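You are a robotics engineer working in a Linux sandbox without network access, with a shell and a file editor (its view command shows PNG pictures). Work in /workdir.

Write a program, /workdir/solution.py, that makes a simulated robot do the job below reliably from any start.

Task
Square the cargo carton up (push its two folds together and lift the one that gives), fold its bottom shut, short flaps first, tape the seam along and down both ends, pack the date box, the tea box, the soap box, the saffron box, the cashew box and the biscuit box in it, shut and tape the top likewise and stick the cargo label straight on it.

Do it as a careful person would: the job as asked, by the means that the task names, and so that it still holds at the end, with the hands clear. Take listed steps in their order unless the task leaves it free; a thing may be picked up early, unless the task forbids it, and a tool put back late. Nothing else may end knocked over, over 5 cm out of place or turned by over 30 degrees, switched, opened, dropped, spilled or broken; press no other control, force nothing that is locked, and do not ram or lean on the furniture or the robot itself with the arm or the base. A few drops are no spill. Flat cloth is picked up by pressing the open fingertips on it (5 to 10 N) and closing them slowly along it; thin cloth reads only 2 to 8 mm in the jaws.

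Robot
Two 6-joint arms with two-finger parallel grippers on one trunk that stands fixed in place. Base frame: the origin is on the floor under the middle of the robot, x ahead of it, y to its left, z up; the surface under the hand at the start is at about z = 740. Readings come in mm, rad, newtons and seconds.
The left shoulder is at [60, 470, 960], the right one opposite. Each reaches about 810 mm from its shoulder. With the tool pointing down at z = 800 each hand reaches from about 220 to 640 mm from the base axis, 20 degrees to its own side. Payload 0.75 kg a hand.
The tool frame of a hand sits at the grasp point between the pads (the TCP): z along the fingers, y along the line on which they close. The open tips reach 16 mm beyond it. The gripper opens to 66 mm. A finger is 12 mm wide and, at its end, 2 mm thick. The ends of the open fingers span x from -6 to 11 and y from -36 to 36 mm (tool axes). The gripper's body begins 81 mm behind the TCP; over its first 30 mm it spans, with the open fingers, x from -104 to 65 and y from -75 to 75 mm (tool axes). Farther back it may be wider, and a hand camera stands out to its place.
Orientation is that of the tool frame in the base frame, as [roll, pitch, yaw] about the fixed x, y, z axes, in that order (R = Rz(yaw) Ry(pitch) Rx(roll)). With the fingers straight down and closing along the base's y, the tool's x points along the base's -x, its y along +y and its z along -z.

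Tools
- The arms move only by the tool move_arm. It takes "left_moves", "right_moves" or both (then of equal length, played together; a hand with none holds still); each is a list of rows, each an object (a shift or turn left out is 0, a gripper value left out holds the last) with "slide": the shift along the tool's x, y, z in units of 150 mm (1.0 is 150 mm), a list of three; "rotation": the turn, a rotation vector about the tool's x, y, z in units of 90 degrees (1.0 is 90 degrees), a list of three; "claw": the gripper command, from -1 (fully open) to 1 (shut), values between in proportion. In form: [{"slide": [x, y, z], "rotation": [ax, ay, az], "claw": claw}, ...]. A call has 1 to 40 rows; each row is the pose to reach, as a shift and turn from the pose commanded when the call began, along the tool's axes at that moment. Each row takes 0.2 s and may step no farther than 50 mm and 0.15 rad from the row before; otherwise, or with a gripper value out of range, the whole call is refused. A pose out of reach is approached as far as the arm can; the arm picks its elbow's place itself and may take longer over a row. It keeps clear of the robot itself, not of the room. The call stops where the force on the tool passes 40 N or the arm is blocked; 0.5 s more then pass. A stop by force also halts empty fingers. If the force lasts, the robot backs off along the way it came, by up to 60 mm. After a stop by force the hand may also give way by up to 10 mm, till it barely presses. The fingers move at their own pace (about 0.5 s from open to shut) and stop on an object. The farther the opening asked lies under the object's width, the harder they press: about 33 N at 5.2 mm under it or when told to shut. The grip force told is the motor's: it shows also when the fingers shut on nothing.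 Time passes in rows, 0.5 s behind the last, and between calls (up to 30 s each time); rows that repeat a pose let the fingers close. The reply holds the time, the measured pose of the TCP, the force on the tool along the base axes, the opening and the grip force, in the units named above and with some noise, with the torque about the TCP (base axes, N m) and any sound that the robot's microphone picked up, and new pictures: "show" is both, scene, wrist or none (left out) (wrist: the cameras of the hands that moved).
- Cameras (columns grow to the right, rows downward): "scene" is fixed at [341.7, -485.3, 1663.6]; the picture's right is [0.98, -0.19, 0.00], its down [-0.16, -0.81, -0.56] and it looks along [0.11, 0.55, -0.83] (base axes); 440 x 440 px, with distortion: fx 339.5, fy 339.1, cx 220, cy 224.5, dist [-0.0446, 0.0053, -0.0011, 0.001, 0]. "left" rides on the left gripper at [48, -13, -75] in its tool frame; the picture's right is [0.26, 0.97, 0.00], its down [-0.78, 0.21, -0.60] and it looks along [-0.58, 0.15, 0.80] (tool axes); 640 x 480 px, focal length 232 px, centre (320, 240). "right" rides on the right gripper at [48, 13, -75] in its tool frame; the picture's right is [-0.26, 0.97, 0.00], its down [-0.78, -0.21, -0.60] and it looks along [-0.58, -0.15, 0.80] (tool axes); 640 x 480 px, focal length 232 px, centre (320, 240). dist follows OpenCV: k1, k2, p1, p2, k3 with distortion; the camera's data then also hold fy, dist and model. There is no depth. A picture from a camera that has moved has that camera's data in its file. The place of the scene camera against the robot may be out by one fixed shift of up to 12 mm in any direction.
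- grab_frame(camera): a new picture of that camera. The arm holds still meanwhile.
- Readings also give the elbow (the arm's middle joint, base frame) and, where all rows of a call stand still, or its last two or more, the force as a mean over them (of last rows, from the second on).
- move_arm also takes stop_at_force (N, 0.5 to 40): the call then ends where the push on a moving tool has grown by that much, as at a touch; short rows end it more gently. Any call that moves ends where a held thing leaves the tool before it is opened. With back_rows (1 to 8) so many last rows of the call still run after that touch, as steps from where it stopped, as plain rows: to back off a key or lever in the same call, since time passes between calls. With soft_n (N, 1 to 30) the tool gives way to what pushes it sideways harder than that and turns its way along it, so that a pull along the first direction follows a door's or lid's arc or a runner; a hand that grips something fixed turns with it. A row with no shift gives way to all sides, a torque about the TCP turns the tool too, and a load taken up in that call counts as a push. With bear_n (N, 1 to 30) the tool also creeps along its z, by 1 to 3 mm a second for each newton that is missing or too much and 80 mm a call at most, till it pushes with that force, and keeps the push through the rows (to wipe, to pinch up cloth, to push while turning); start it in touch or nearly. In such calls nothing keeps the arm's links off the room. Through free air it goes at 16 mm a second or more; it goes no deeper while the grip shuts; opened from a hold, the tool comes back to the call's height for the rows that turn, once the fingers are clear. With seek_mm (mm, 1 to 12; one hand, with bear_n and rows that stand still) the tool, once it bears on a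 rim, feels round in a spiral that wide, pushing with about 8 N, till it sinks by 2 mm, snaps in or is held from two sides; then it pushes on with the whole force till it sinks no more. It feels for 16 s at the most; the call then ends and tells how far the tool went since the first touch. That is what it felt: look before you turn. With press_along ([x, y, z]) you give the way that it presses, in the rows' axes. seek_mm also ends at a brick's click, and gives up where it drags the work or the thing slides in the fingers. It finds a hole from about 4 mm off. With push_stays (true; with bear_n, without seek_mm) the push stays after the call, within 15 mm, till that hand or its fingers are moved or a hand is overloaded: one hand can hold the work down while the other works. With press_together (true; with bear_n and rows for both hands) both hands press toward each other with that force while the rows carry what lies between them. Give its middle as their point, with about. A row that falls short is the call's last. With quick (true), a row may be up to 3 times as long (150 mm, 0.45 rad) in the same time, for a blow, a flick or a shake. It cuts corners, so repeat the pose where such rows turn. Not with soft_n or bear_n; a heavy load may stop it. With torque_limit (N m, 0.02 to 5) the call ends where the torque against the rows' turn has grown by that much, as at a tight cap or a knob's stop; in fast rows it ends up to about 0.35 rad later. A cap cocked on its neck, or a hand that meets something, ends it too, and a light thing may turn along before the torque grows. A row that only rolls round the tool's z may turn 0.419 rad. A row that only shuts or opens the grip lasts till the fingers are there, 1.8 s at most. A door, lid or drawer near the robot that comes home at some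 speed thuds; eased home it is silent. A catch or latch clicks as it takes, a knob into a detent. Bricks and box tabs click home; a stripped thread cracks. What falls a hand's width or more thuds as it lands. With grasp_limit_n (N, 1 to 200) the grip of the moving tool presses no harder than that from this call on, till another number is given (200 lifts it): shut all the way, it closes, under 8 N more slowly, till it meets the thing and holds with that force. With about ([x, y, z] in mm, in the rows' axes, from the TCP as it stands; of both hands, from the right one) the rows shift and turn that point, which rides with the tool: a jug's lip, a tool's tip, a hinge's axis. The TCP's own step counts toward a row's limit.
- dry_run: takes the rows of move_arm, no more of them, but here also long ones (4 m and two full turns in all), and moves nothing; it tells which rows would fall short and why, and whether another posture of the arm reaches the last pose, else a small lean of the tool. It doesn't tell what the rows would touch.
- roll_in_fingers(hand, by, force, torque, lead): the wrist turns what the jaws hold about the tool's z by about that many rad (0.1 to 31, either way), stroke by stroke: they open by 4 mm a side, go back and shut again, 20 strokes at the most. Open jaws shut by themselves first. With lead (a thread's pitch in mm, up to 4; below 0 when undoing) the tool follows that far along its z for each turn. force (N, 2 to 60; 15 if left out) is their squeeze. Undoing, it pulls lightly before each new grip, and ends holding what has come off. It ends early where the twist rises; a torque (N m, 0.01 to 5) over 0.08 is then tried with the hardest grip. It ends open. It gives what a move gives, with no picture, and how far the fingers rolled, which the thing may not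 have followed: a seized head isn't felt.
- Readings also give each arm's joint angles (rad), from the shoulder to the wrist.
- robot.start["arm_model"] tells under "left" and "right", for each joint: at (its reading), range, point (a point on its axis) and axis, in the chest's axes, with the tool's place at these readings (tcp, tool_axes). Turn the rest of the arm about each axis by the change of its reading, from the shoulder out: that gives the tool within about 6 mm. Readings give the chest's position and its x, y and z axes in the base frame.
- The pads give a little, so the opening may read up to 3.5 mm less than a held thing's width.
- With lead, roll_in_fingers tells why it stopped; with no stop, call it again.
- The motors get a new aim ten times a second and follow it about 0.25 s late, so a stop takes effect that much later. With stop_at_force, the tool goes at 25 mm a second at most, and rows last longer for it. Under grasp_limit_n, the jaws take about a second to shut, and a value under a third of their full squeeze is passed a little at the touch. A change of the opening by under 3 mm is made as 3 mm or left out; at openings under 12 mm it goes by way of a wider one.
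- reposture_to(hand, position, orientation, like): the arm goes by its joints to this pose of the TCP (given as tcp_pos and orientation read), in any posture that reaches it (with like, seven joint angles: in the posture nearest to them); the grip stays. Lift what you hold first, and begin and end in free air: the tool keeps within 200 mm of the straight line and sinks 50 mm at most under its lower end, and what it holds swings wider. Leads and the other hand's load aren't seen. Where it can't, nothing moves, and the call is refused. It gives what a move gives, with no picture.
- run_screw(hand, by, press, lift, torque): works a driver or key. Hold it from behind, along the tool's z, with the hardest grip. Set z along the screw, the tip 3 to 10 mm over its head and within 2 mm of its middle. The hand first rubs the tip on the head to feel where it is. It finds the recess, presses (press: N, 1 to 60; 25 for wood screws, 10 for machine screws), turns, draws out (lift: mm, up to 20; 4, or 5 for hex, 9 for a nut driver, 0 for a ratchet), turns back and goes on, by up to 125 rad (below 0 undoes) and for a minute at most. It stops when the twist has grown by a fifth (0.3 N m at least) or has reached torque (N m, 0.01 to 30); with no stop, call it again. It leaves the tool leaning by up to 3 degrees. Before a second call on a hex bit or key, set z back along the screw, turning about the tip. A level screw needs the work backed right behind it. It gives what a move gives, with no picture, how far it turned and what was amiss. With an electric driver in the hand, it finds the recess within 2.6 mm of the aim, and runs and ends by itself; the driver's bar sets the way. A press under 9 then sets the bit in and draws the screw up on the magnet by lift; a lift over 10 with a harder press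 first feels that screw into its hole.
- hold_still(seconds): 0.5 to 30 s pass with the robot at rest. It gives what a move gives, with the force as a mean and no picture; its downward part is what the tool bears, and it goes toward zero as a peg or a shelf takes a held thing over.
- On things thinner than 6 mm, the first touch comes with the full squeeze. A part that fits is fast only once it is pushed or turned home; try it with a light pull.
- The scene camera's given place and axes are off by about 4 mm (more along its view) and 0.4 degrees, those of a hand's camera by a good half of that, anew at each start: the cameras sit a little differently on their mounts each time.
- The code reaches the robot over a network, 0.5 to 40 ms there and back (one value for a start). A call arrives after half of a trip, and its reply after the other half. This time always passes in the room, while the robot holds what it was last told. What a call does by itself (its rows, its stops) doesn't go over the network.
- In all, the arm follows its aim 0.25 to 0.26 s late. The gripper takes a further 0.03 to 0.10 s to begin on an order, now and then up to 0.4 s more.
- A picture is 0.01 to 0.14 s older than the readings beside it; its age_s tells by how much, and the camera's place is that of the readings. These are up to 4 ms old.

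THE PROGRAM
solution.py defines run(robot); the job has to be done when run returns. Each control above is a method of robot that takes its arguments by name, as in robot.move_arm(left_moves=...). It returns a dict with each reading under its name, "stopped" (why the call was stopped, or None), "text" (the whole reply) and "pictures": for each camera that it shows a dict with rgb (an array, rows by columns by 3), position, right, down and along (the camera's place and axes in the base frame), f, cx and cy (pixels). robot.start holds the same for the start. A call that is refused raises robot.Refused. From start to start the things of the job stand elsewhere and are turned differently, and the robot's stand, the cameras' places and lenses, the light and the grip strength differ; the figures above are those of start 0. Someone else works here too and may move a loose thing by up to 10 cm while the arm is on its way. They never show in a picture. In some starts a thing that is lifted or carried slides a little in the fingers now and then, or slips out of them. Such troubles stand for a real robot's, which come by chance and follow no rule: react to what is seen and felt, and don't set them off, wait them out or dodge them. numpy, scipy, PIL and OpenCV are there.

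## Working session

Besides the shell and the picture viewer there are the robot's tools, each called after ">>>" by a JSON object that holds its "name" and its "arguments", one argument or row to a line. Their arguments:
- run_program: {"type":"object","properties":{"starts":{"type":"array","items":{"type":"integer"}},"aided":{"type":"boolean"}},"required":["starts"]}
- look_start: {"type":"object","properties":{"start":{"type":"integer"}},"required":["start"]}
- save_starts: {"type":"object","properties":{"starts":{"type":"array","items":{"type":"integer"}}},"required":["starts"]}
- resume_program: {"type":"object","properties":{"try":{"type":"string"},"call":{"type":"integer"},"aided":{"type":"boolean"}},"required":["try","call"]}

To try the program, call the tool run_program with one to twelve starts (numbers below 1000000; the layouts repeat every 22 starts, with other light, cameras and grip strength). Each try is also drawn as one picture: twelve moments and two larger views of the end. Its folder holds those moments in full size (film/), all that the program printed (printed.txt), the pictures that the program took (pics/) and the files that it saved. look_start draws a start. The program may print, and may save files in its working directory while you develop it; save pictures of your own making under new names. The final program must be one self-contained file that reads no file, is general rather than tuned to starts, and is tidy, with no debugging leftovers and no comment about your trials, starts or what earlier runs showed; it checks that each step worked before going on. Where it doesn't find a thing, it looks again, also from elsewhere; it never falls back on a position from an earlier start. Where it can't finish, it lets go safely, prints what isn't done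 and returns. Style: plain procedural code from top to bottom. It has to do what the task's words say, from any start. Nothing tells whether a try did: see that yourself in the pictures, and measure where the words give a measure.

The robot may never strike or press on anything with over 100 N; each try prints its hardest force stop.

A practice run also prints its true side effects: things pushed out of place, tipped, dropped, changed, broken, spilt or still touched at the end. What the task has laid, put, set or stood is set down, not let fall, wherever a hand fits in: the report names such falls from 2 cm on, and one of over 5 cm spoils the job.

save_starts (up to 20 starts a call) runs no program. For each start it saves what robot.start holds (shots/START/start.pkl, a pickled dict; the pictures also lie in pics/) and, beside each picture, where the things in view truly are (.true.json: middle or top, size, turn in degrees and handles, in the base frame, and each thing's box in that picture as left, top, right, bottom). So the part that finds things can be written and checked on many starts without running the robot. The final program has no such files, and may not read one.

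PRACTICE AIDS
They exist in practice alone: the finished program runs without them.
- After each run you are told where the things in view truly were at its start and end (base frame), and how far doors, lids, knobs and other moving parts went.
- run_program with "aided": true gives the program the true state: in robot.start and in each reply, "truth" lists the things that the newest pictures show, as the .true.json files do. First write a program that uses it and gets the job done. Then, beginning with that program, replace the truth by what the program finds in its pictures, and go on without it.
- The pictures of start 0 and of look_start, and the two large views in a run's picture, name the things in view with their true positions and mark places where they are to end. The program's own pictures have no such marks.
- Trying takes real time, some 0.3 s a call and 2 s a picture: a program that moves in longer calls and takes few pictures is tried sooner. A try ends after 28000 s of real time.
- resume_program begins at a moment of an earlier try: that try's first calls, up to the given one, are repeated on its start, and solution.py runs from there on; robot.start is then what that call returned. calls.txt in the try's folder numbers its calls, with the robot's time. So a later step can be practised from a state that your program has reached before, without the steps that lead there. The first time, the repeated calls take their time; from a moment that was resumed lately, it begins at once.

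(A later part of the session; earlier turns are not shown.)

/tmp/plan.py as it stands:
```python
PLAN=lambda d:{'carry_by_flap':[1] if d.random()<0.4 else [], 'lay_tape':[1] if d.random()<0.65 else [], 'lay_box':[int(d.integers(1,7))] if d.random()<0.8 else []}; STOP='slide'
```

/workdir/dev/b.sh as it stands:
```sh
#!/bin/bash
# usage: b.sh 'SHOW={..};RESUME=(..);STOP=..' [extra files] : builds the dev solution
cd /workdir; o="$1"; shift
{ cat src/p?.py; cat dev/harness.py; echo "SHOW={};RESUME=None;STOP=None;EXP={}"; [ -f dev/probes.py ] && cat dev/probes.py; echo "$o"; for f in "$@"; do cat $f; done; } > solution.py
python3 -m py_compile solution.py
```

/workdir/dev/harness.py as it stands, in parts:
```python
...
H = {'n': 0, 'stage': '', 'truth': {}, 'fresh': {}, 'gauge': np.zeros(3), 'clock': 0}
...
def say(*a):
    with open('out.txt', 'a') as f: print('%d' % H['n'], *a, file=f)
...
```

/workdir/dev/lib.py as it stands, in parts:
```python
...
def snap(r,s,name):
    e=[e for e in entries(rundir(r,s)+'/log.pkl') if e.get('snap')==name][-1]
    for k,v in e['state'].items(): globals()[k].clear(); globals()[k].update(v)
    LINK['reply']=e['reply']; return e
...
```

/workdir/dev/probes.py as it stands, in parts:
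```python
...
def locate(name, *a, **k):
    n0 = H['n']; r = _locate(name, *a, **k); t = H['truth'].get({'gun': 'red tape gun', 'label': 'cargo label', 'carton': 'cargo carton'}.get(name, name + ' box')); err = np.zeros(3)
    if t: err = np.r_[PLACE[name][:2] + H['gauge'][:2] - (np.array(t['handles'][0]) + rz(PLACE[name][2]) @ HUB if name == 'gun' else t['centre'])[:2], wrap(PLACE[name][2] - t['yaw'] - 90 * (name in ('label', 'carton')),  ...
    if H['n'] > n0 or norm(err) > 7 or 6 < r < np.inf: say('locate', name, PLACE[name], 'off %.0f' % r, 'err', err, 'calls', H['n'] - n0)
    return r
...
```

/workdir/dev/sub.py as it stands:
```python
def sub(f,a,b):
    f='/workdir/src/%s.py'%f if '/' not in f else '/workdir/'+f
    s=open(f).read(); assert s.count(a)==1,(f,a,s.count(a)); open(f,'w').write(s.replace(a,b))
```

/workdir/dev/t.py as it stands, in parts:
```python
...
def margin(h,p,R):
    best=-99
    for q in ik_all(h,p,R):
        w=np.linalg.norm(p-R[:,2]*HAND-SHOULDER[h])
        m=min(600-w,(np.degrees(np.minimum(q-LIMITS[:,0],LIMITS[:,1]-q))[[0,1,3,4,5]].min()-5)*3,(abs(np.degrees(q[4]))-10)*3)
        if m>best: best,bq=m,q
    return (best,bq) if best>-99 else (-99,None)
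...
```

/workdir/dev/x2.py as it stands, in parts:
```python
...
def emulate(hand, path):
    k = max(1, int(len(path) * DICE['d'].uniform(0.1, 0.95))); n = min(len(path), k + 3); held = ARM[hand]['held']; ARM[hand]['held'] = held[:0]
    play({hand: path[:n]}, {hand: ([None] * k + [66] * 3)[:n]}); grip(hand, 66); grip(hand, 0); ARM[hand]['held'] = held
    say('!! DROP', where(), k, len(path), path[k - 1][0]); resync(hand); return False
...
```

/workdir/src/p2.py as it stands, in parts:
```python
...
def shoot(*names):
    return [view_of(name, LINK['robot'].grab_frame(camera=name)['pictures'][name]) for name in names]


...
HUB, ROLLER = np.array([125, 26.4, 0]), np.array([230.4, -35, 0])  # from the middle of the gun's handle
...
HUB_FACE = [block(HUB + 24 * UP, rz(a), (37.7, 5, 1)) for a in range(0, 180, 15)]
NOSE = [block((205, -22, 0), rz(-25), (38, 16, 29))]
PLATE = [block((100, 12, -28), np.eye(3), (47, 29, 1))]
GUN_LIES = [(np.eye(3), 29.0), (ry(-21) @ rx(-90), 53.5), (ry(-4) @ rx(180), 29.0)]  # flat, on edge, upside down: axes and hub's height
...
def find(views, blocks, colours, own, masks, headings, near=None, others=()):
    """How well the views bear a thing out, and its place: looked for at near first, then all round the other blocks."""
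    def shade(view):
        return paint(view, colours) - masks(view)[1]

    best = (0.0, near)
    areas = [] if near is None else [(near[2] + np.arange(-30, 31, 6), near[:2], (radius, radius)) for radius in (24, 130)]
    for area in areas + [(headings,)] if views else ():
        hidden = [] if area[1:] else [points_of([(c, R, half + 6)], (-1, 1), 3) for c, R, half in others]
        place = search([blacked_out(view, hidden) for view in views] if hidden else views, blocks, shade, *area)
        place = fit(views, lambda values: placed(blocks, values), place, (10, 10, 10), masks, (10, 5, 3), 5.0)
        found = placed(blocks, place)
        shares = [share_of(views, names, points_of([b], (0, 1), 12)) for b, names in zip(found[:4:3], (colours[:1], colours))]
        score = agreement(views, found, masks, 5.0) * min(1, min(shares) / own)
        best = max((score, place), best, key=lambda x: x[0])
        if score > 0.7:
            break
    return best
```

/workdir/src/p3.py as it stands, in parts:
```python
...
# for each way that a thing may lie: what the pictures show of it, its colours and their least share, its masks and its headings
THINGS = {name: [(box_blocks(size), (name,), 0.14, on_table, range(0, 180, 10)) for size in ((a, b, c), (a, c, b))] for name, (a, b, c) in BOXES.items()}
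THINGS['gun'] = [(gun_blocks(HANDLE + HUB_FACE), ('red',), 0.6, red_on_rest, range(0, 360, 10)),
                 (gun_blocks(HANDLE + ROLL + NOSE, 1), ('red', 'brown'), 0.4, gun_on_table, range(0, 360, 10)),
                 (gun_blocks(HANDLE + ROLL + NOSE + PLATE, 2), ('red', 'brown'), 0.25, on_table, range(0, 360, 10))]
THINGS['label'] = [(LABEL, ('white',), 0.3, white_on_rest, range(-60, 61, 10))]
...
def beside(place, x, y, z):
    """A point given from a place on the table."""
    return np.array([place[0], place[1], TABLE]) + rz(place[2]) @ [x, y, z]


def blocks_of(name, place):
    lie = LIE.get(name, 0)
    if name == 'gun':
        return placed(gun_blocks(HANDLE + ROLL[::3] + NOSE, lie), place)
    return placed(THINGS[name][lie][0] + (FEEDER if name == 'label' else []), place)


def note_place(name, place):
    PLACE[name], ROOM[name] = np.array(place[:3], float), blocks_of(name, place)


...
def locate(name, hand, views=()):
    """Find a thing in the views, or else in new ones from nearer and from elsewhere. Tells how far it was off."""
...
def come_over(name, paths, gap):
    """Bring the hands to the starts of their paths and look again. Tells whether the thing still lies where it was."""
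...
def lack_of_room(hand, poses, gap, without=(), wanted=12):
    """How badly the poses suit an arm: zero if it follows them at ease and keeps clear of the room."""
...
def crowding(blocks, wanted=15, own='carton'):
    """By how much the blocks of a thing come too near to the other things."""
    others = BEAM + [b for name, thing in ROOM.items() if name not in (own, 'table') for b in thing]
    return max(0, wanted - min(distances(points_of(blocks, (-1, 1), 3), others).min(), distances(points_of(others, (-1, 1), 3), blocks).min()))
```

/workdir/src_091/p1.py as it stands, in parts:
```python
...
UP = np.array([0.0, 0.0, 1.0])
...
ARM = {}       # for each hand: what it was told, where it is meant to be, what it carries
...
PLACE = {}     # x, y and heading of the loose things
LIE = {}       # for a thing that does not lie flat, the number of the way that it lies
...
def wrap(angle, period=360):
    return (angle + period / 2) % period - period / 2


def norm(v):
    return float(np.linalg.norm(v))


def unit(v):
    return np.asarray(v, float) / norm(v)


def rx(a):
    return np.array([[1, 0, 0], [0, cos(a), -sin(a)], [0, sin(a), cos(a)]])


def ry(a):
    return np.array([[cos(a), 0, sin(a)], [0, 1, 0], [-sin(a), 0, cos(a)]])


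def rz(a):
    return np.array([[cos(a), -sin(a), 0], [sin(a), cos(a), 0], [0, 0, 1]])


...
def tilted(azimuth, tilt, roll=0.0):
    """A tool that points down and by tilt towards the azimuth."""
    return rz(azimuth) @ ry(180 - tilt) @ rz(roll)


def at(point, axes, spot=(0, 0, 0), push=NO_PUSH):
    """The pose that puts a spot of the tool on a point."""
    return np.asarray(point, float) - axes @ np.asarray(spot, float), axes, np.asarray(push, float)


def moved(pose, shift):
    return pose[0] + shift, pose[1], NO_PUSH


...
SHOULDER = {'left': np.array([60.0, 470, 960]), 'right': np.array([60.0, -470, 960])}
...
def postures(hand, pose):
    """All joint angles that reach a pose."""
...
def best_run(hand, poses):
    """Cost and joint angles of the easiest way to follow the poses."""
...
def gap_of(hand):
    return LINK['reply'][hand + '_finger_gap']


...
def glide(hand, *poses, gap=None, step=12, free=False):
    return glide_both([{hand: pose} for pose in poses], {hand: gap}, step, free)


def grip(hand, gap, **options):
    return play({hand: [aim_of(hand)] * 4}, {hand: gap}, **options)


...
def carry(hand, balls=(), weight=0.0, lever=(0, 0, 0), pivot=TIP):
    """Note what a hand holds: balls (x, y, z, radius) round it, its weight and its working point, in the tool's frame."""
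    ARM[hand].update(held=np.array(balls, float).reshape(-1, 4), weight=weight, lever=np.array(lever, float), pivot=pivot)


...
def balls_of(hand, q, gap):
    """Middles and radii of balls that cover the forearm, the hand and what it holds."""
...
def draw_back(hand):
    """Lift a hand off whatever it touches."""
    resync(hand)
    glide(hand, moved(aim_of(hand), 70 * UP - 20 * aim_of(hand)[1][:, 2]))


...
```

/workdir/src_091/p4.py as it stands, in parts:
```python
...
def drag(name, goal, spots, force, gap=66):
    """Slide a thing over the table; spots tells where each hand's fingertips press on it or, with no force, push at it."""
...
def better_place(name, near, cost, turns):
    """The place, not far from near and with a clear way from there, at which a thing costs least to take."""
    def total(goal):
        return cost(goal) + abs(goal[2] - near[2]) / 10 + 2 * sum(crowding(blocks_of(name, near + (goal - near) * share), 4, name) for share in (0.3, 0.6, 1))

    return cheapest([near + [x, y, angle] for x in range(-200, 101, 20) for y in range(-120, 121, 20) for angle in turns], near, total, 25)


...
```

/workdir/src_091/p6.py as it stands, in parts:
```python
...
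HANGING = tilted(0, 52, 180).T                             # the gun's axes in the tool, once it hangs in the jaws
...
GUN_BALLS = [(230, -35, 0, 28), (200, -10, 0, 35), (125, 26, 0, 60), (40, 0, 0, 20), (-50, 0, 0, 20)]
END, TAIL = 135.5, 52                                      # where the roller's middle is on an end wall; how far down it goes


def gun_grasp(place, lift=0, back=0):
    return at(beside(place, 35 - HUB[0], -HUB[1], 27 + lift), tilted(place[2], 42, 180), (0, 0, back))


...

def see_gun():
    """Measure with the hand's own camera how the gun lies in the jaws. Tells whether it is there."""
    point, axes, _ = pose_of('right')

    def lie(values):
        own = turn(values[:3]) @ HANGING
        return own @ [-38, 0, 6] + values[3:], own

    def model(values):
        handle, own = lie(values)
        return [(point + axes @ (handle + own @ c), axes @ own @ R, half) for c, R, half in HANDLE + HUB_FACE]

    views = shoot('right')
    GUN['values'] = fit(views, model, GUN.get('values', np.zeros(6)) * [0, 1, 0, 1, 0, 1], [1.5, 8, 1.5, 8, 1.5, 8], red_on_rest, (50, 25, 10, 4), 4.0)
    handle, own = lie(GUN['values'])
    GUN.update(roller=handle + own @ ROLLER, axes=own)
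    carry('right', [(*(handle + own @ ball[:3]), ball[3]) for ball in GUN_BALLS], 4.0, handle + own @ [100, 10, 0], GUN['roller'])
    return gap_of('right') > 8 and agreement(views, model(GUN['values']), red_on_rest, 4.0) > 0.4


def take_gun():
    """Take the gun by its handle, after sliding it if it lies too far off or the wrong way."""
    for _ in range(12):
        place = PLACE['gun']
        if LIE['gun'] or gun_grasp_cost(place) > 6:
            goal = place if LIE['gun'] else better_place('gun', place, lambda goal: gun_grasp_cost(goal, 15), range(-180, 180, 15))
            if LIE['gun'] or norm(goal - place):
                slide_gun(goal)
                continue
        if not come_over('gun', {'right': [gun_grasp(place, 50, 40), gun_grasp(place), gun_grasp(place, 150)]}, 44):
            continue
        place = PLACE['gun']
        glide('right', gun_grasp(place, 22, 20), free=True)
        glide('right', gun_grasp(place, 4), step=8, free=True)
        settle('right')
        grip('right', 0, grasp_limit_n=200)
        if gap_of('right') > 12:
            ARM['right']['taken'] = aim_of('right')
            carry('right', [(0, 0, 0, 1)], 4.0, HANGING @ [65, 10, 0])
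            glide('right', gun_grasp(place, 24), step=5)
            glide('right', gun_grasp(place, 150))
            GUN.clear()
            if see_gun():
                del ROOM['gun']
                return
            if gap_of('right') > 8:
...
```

View /workdir/v.png

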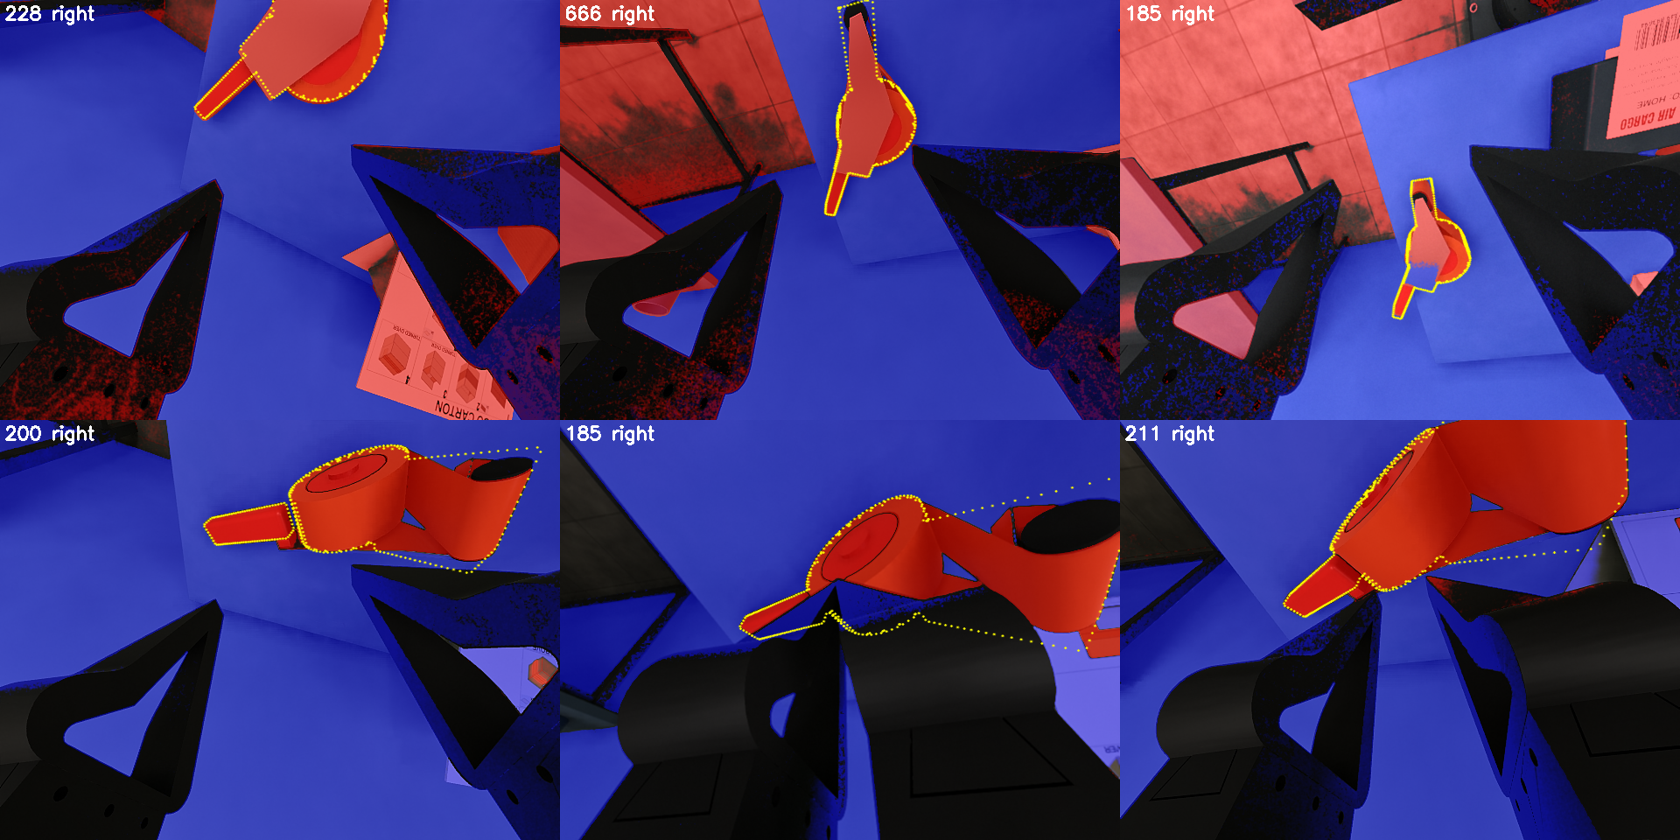

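```bash
cd /workdir; python3 - <<'E'
import sys; sys.path.insert(0,'dev')
from sub import sub
sub('p2',"rz(-25), (38, 16, 29))]","rz(-25), (38, 13, 27))]")
sub('p3',"0.25, on_table","0.14, on_table")
sub('p2',"""[(near[2] + np.arange(-30, 31, 6), near[:2], (radius, radius)) for radius in (24, 130)]""",
"""[(near[2] + np.arange(-swing, swing + 1, 6), near[:2], (far, far)) for far, swing in ((24, 30), (0, 0), (130, 30))]""")
s=open('src/p6.py').read()
a=s.index('def gun_grasp(place'); b=s.index('def see_gun')
s=s[:a]+'''def on_handle(x):
    """A point of the lying gun's handle, from the point of the table under its hub."""
    return GUN_LIES[LIE['gun']][0] @ ([x, 0, 0] - HUB) + 27 * UP


def gun_grasp(place, lift=0, back=0):
    return at(beside(place, *on_handle(35) + lift * UP), tilted(place[2], 42, 180), (0, 0, back))


def rolling_over(place):
    """The poses that roll a gun which lies upside down about its hub till it tips, and the one that is clear of it then."""
    turns = [rz(place[2]) @ ry(np.interp(angle, [0, 60], [10, 32])) @ rx(angle) for angle in range(0, 131, 10)]
    poses = [at(beside(place, 0, 0, 64) + axes @ [-87, HUB[1], -6], axes @ HANGING.T) for axes in turns]
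    return poses + [moved(poses[-1], -125 * poses[-1][1][:, 2])]


def gun_path(place):
    return [gun_grasp(place, 50, 40), gun_grasp(place)] + (rolling_over(place)[::2] if LIE['gun'] else [gun_grasp(place, 150)])


def gun_grasp_cost(place, margin=0):
    """How badly the gun's place suits the right arm, even if it should lie farther off by margin."""
    place = place + np.r_[margin * unit(place[:2] - SHOULDER['right'][:2]), 0]
    near_edge = max(0, SHOULDER['right'][1] - 30 - place[1])
    return lack_of_room('right', gun_path(place), 44, ('gun', 'table')) + crowding(blocks_of('gun', place), 15, 'gun') + near_edge


def slide_gun(goal):
    """One stroke towards a place: tip the gun over if it stands on edge, else drag its hub there, else swing its handle round."""
    place = PLACE['gun']
    if LIE['gun'] == ON_EDGE:
        drag('gun', np.r_[beside(place, 0, -70, 0)[:2], place[2]], {'right': (0, 0, 105)}, 7, 24)
    elif norm(goal[:2] - place[:2]) > 18:
        drag('gun', np.r_[goal[:2], place[2]], {'right': (0, 0, 54)}, 10, 56)
    else:
        angle = np.clip(wrap(goal[2] - place[2]), -45, 45)
        side = math.copysign(1, angle)
        drag('gun', place + [0, 0, angle + 6 * side], {'right': on_handle(-35) + [0, 28 * side, 0]}, 0, 0)


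def roll_gun_over(place):
    *arc, clear = rolling_over(place)
    carry('right', weight=3.0, lever=HANGING @ [65, -10, 0])
    glide('right', *arc, moved(arc[-1], -6 * UP), step=6)
    carry('right')
    grip('right', 66)
    glide('right', clear, step=6)
    draw_back('right')
    note_place('gun', place)
    locate('gun', 'right', shoot('scene', 'right'))


'''+s[b:]
open('src/p6.py','w').write(s)
sub('p6','''    """Take the gun by its handle, after sliding it if it lies too far off or the wrong way."""
    for _ in range(12):
        place = PLACE['gun']
        if LIE['gun'] or gun_grasp_cost(place) > 6:
            goal = place if LIE['gun'] else better_place('gun', place, lambda goal: gun_grasp_cost(goal, 15), range(-180, 180, 15))
            if LIE['gun'] or norm(goal - place):
                slide_gun(goal)
                continue
        if not come_over('gun', {'right': [gun_grasp(place, 50, 40), gun_grasp(place), gun_grasp(place, 150)]}, 44):
            continue
''','''    """Take the gun by its handle, after sliding or turning it if it lies too far off or the wrong way."""
    for _ in range(20):
        place = goal = PLACE['gun']
        if LIE['gun'] != ON_EDGE and gun_grasp_cost(place) > 6:
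            goal = better_place('gun', place, lambda goal: gun_grasp_cost(goal, 15), range(-180, 180, 15))
        if LIE['gun'] == ON_EDGE or norm(goal - place):
            slide_gun(goal)
            continue
        if not come_over('gun', {'right': gun_path(place)}, 44):
            continue
''')
sub('p6','''        if gap_of('right') > 12:
            ARM''','''        if gap_of('right') > 12 and LIE['gun']:
            roll_gun_over(place)
            continue
        if gap_of('right') > 12:
            ARM''')
sub('p6','''END, TAIL = 135.5''','''ON_EDGE = 1                                                # its number among the ways that the gun may lie
END, TAIL = 135.5''')
E
cat > /tmp/m.py <<'E'
exec(open('/workdir/dev/lib.py').read())
snap('091',67,'tape1'); print((GUN_LIES[1][0])[1,2]); LIE['gun']=2
for h in (-30,0,15,30,45,60,75,90,105,120):
    print(h,' | '.join(' '.join('%3d'%min(999,gun_grasp_cost(np.array([x,y,h],float),15)) for x in (440,480,520,560,600,640)) for y in (-500,-440,-380)))
p=np.array([540,-480,45.]); run=best_run('right',gun_path(p))[1]
for q in run: m,r=balls_of('right',q,44); print(q.round(), (m[:,2]-r-740).min().round())
E
python3 /tmp/m.py
```

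```text
1.0
-30 999 999 999  74 999 999 | 999 999 999 146 114 999 | 185 159 999 145 100  34
0 999 999 999 999 999 999 | 999 999 999  16   6   9 | 999 999 999 108  87  49
15  21   1   0   0   0   0 |  21   0   0   1   3   5 | 999 999 999 999 999 999
30   3   6   6   4   3   2 |   0   0   0   0   0   0 |  29   7  10   1   0   0
45 999 999 999 999 999 999 |  14 999 999 999 999 999 |  17   5   5   4   4   4
60 999 999 999 999 999 999 | 999 999 999 999 999 999 | 999 999 999 999 999 999
75 999 999 999 999 999 999 | 999 999 999 999 999 999 | 999 999 999 999 999 999
90 999 999 999 999 999 999 | 999 999 999 999 999 999 | 999 999 999 999 999 999
105 999 999 999 999 999 999 | 999 999 999 999 999 999 | 999 999 999 999 999 999
120 999 999 999 999 999 999 | 999 999 999 999 999 999 | 999 999 999 999 999 999Traceback (most recent call last):
  File "/tmp/m.py", line 6, in <module>
    for q in run: m,r=balls_of('right',q,44); print(q.round(), (m[:,2]-r-740).min().round())
             ^^^
TypeError: 'NoneType' object is not iterable
```

```bash
cd /workdir; cat > /tmp/m.py <<'E'
exec(open('/workdir/dev/lib.py').read())
snap('091',67,'tape1'); LIE['gun']=2
for h in (30,60,90):
    p=np.array([540,-450,h],float); print(h)
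    for pose in gun_path(p)[1:]: print('   ',*[q.round().astype(int) for q in postures('right',pose)], *['%.0f'%(lambda m,r:(m[:,2]-r-740).min())(*balls_of('right',q,44)) for q in postures('right',pose)[:1]])
E
python3 /tmp/m.py
```

```text
30
    [-14  28 135 118  32  23] [ -14   28  135  -62  -32 -157] 8
    [-14  17 135 101  28  42] [ -14   17  135  -79  -28 -138] 60
    [-16  17 125  63  39  94] [ -16   17  125 -117  -39  -86] 72
    [-18  21 115  53  55 122] [ -18   21  115 -127  -55  -58] 84
    [-20  26 106  53  67 143] [ -20   26  106 -127  -67  -37] 97
    [-24  31 105  62  74 150] [ -24   31  105 -118  -74  -30] 100
    [-27  35 106  73  79 157] [ -27   35  106 -107  -79  -23] 93
    [-29  38 110  83  83 164] [-29  38 110 -97 -83 -16] 80
    [-48  40 108  73  95 170] [ -48   40  108 -107  -95  -10] 79
60
    [-25  36 113  63  48  44] [ -25   36  113 -117  -48 -136] 8
    [-24  28 113  58  52  52] [ -24   28  113 -122  -52 -128] 60
    [-22  30 102  42  65  86] [ -22   30  102 -138  -65  -94] 72
    [-20  35  90  36  80 112] [ -20   35   90 -144  -80  -68] 84
    [-19  41  79  37  93 134] [ -19   41   79 -143  -93  -46] 97
    [-22  47  72  45 101 150] [ -22   47   72 -135 -101  -30] 100
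    [-24  52  70  55 106 165] 93
   
    [ -39   69   44   69  122 -161] 79
90
    [-24  51  80  39  74  46] [ -24   51   80 -141  -74 -134] 8
    [-24  44  81  39  78  50] [ -24   44   81 -141  -78 -130] 60
    [-20  46  70  28  90  75] [ -20   46   70 -152  -90 -105] 72
    [-16  52  56  24 105  99] 84
    [-14  61  39  25 121 123] 97
   
   
   
   
```

```bash
cd /workdir; python3 dev/dr.py 0,19 | cut -c1-260; echo "PLAN=lambda d:{'lay_tape':[1]}; STOP='flip'" > /tmp/plan.py; sed -i 's/uniform(0.1, 0.95)/uniform(0.22, 0.95)/' dev/x2.py
python3 - <<'E'
import sys; sys.path.insert(0,'/workdir/dev')
from sub import sub
sub('dev/harness.py',"rz(PLACE[name][2]) @ HUB if name","rz(PLACE[name][2]) @ GUN_LIES[LIE['gun']][0] @ HUB if name")
sub('dev/harness.py',"say('locate', name, PLACE[name], 'off %.0f' % r,","say('locate', name, PLACE[name], 'lie %d/%.0f off %.0f' % (LIE[name], t['tilt'] if t else -1, r),")
sub('dev/harness.py',"if H['n'] > n0 or norm(err) > 7 or 6 < r < np.inf:","if H['n'] > n0 or norm(err) > 14 or 13 < r and H['stage'] != 'survey':")
E
dev/b.sh "SHOW={}" dev/x2.py /tmp/plan.py
```

```text
0 917s cpu 23 drag carton [427. 107.  17.]->[460.  90.  12.] cost 4 drag gun [ 710. -356.   92.]->[ 670. -336.   92.] drag gun [ 670. -336.   92.]->[ 610. -336.   92.] drag gun [ 610. -336.   92.]->[ 610. -336.   71.] soap 15/-20 drag gun [ 550. -356.   92.]->
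19 902s cpu 11 drag carton [431.  49.   4.]->[480.  50.  12.] cost 0 drag gun [ 635. -417.   80.]->[ 635. -417.   59.] drag gun [ 595. -377.   80.]->[ 635. -417.   80.] | slide_carton:62 r strain -5; slide_carton:63 r strain -5; stick_label:85 arms 3; stick_laTraceback (most recent call last):
  File "<stdin>", line 3, in <module>
  File "/workdir/dev/sub.py", line 3, in sub
    s=open(f).read(); assert s.count(a)==1,(f,a,s.count(a)); open(f,'w').write(s.replace(a,b))
                             ^^^^^^^^^^^^^
AssertionError: ('/workdir/dev/harness.py', 'rz(PLACE[name][2]) @ HUB if name', 0)
```

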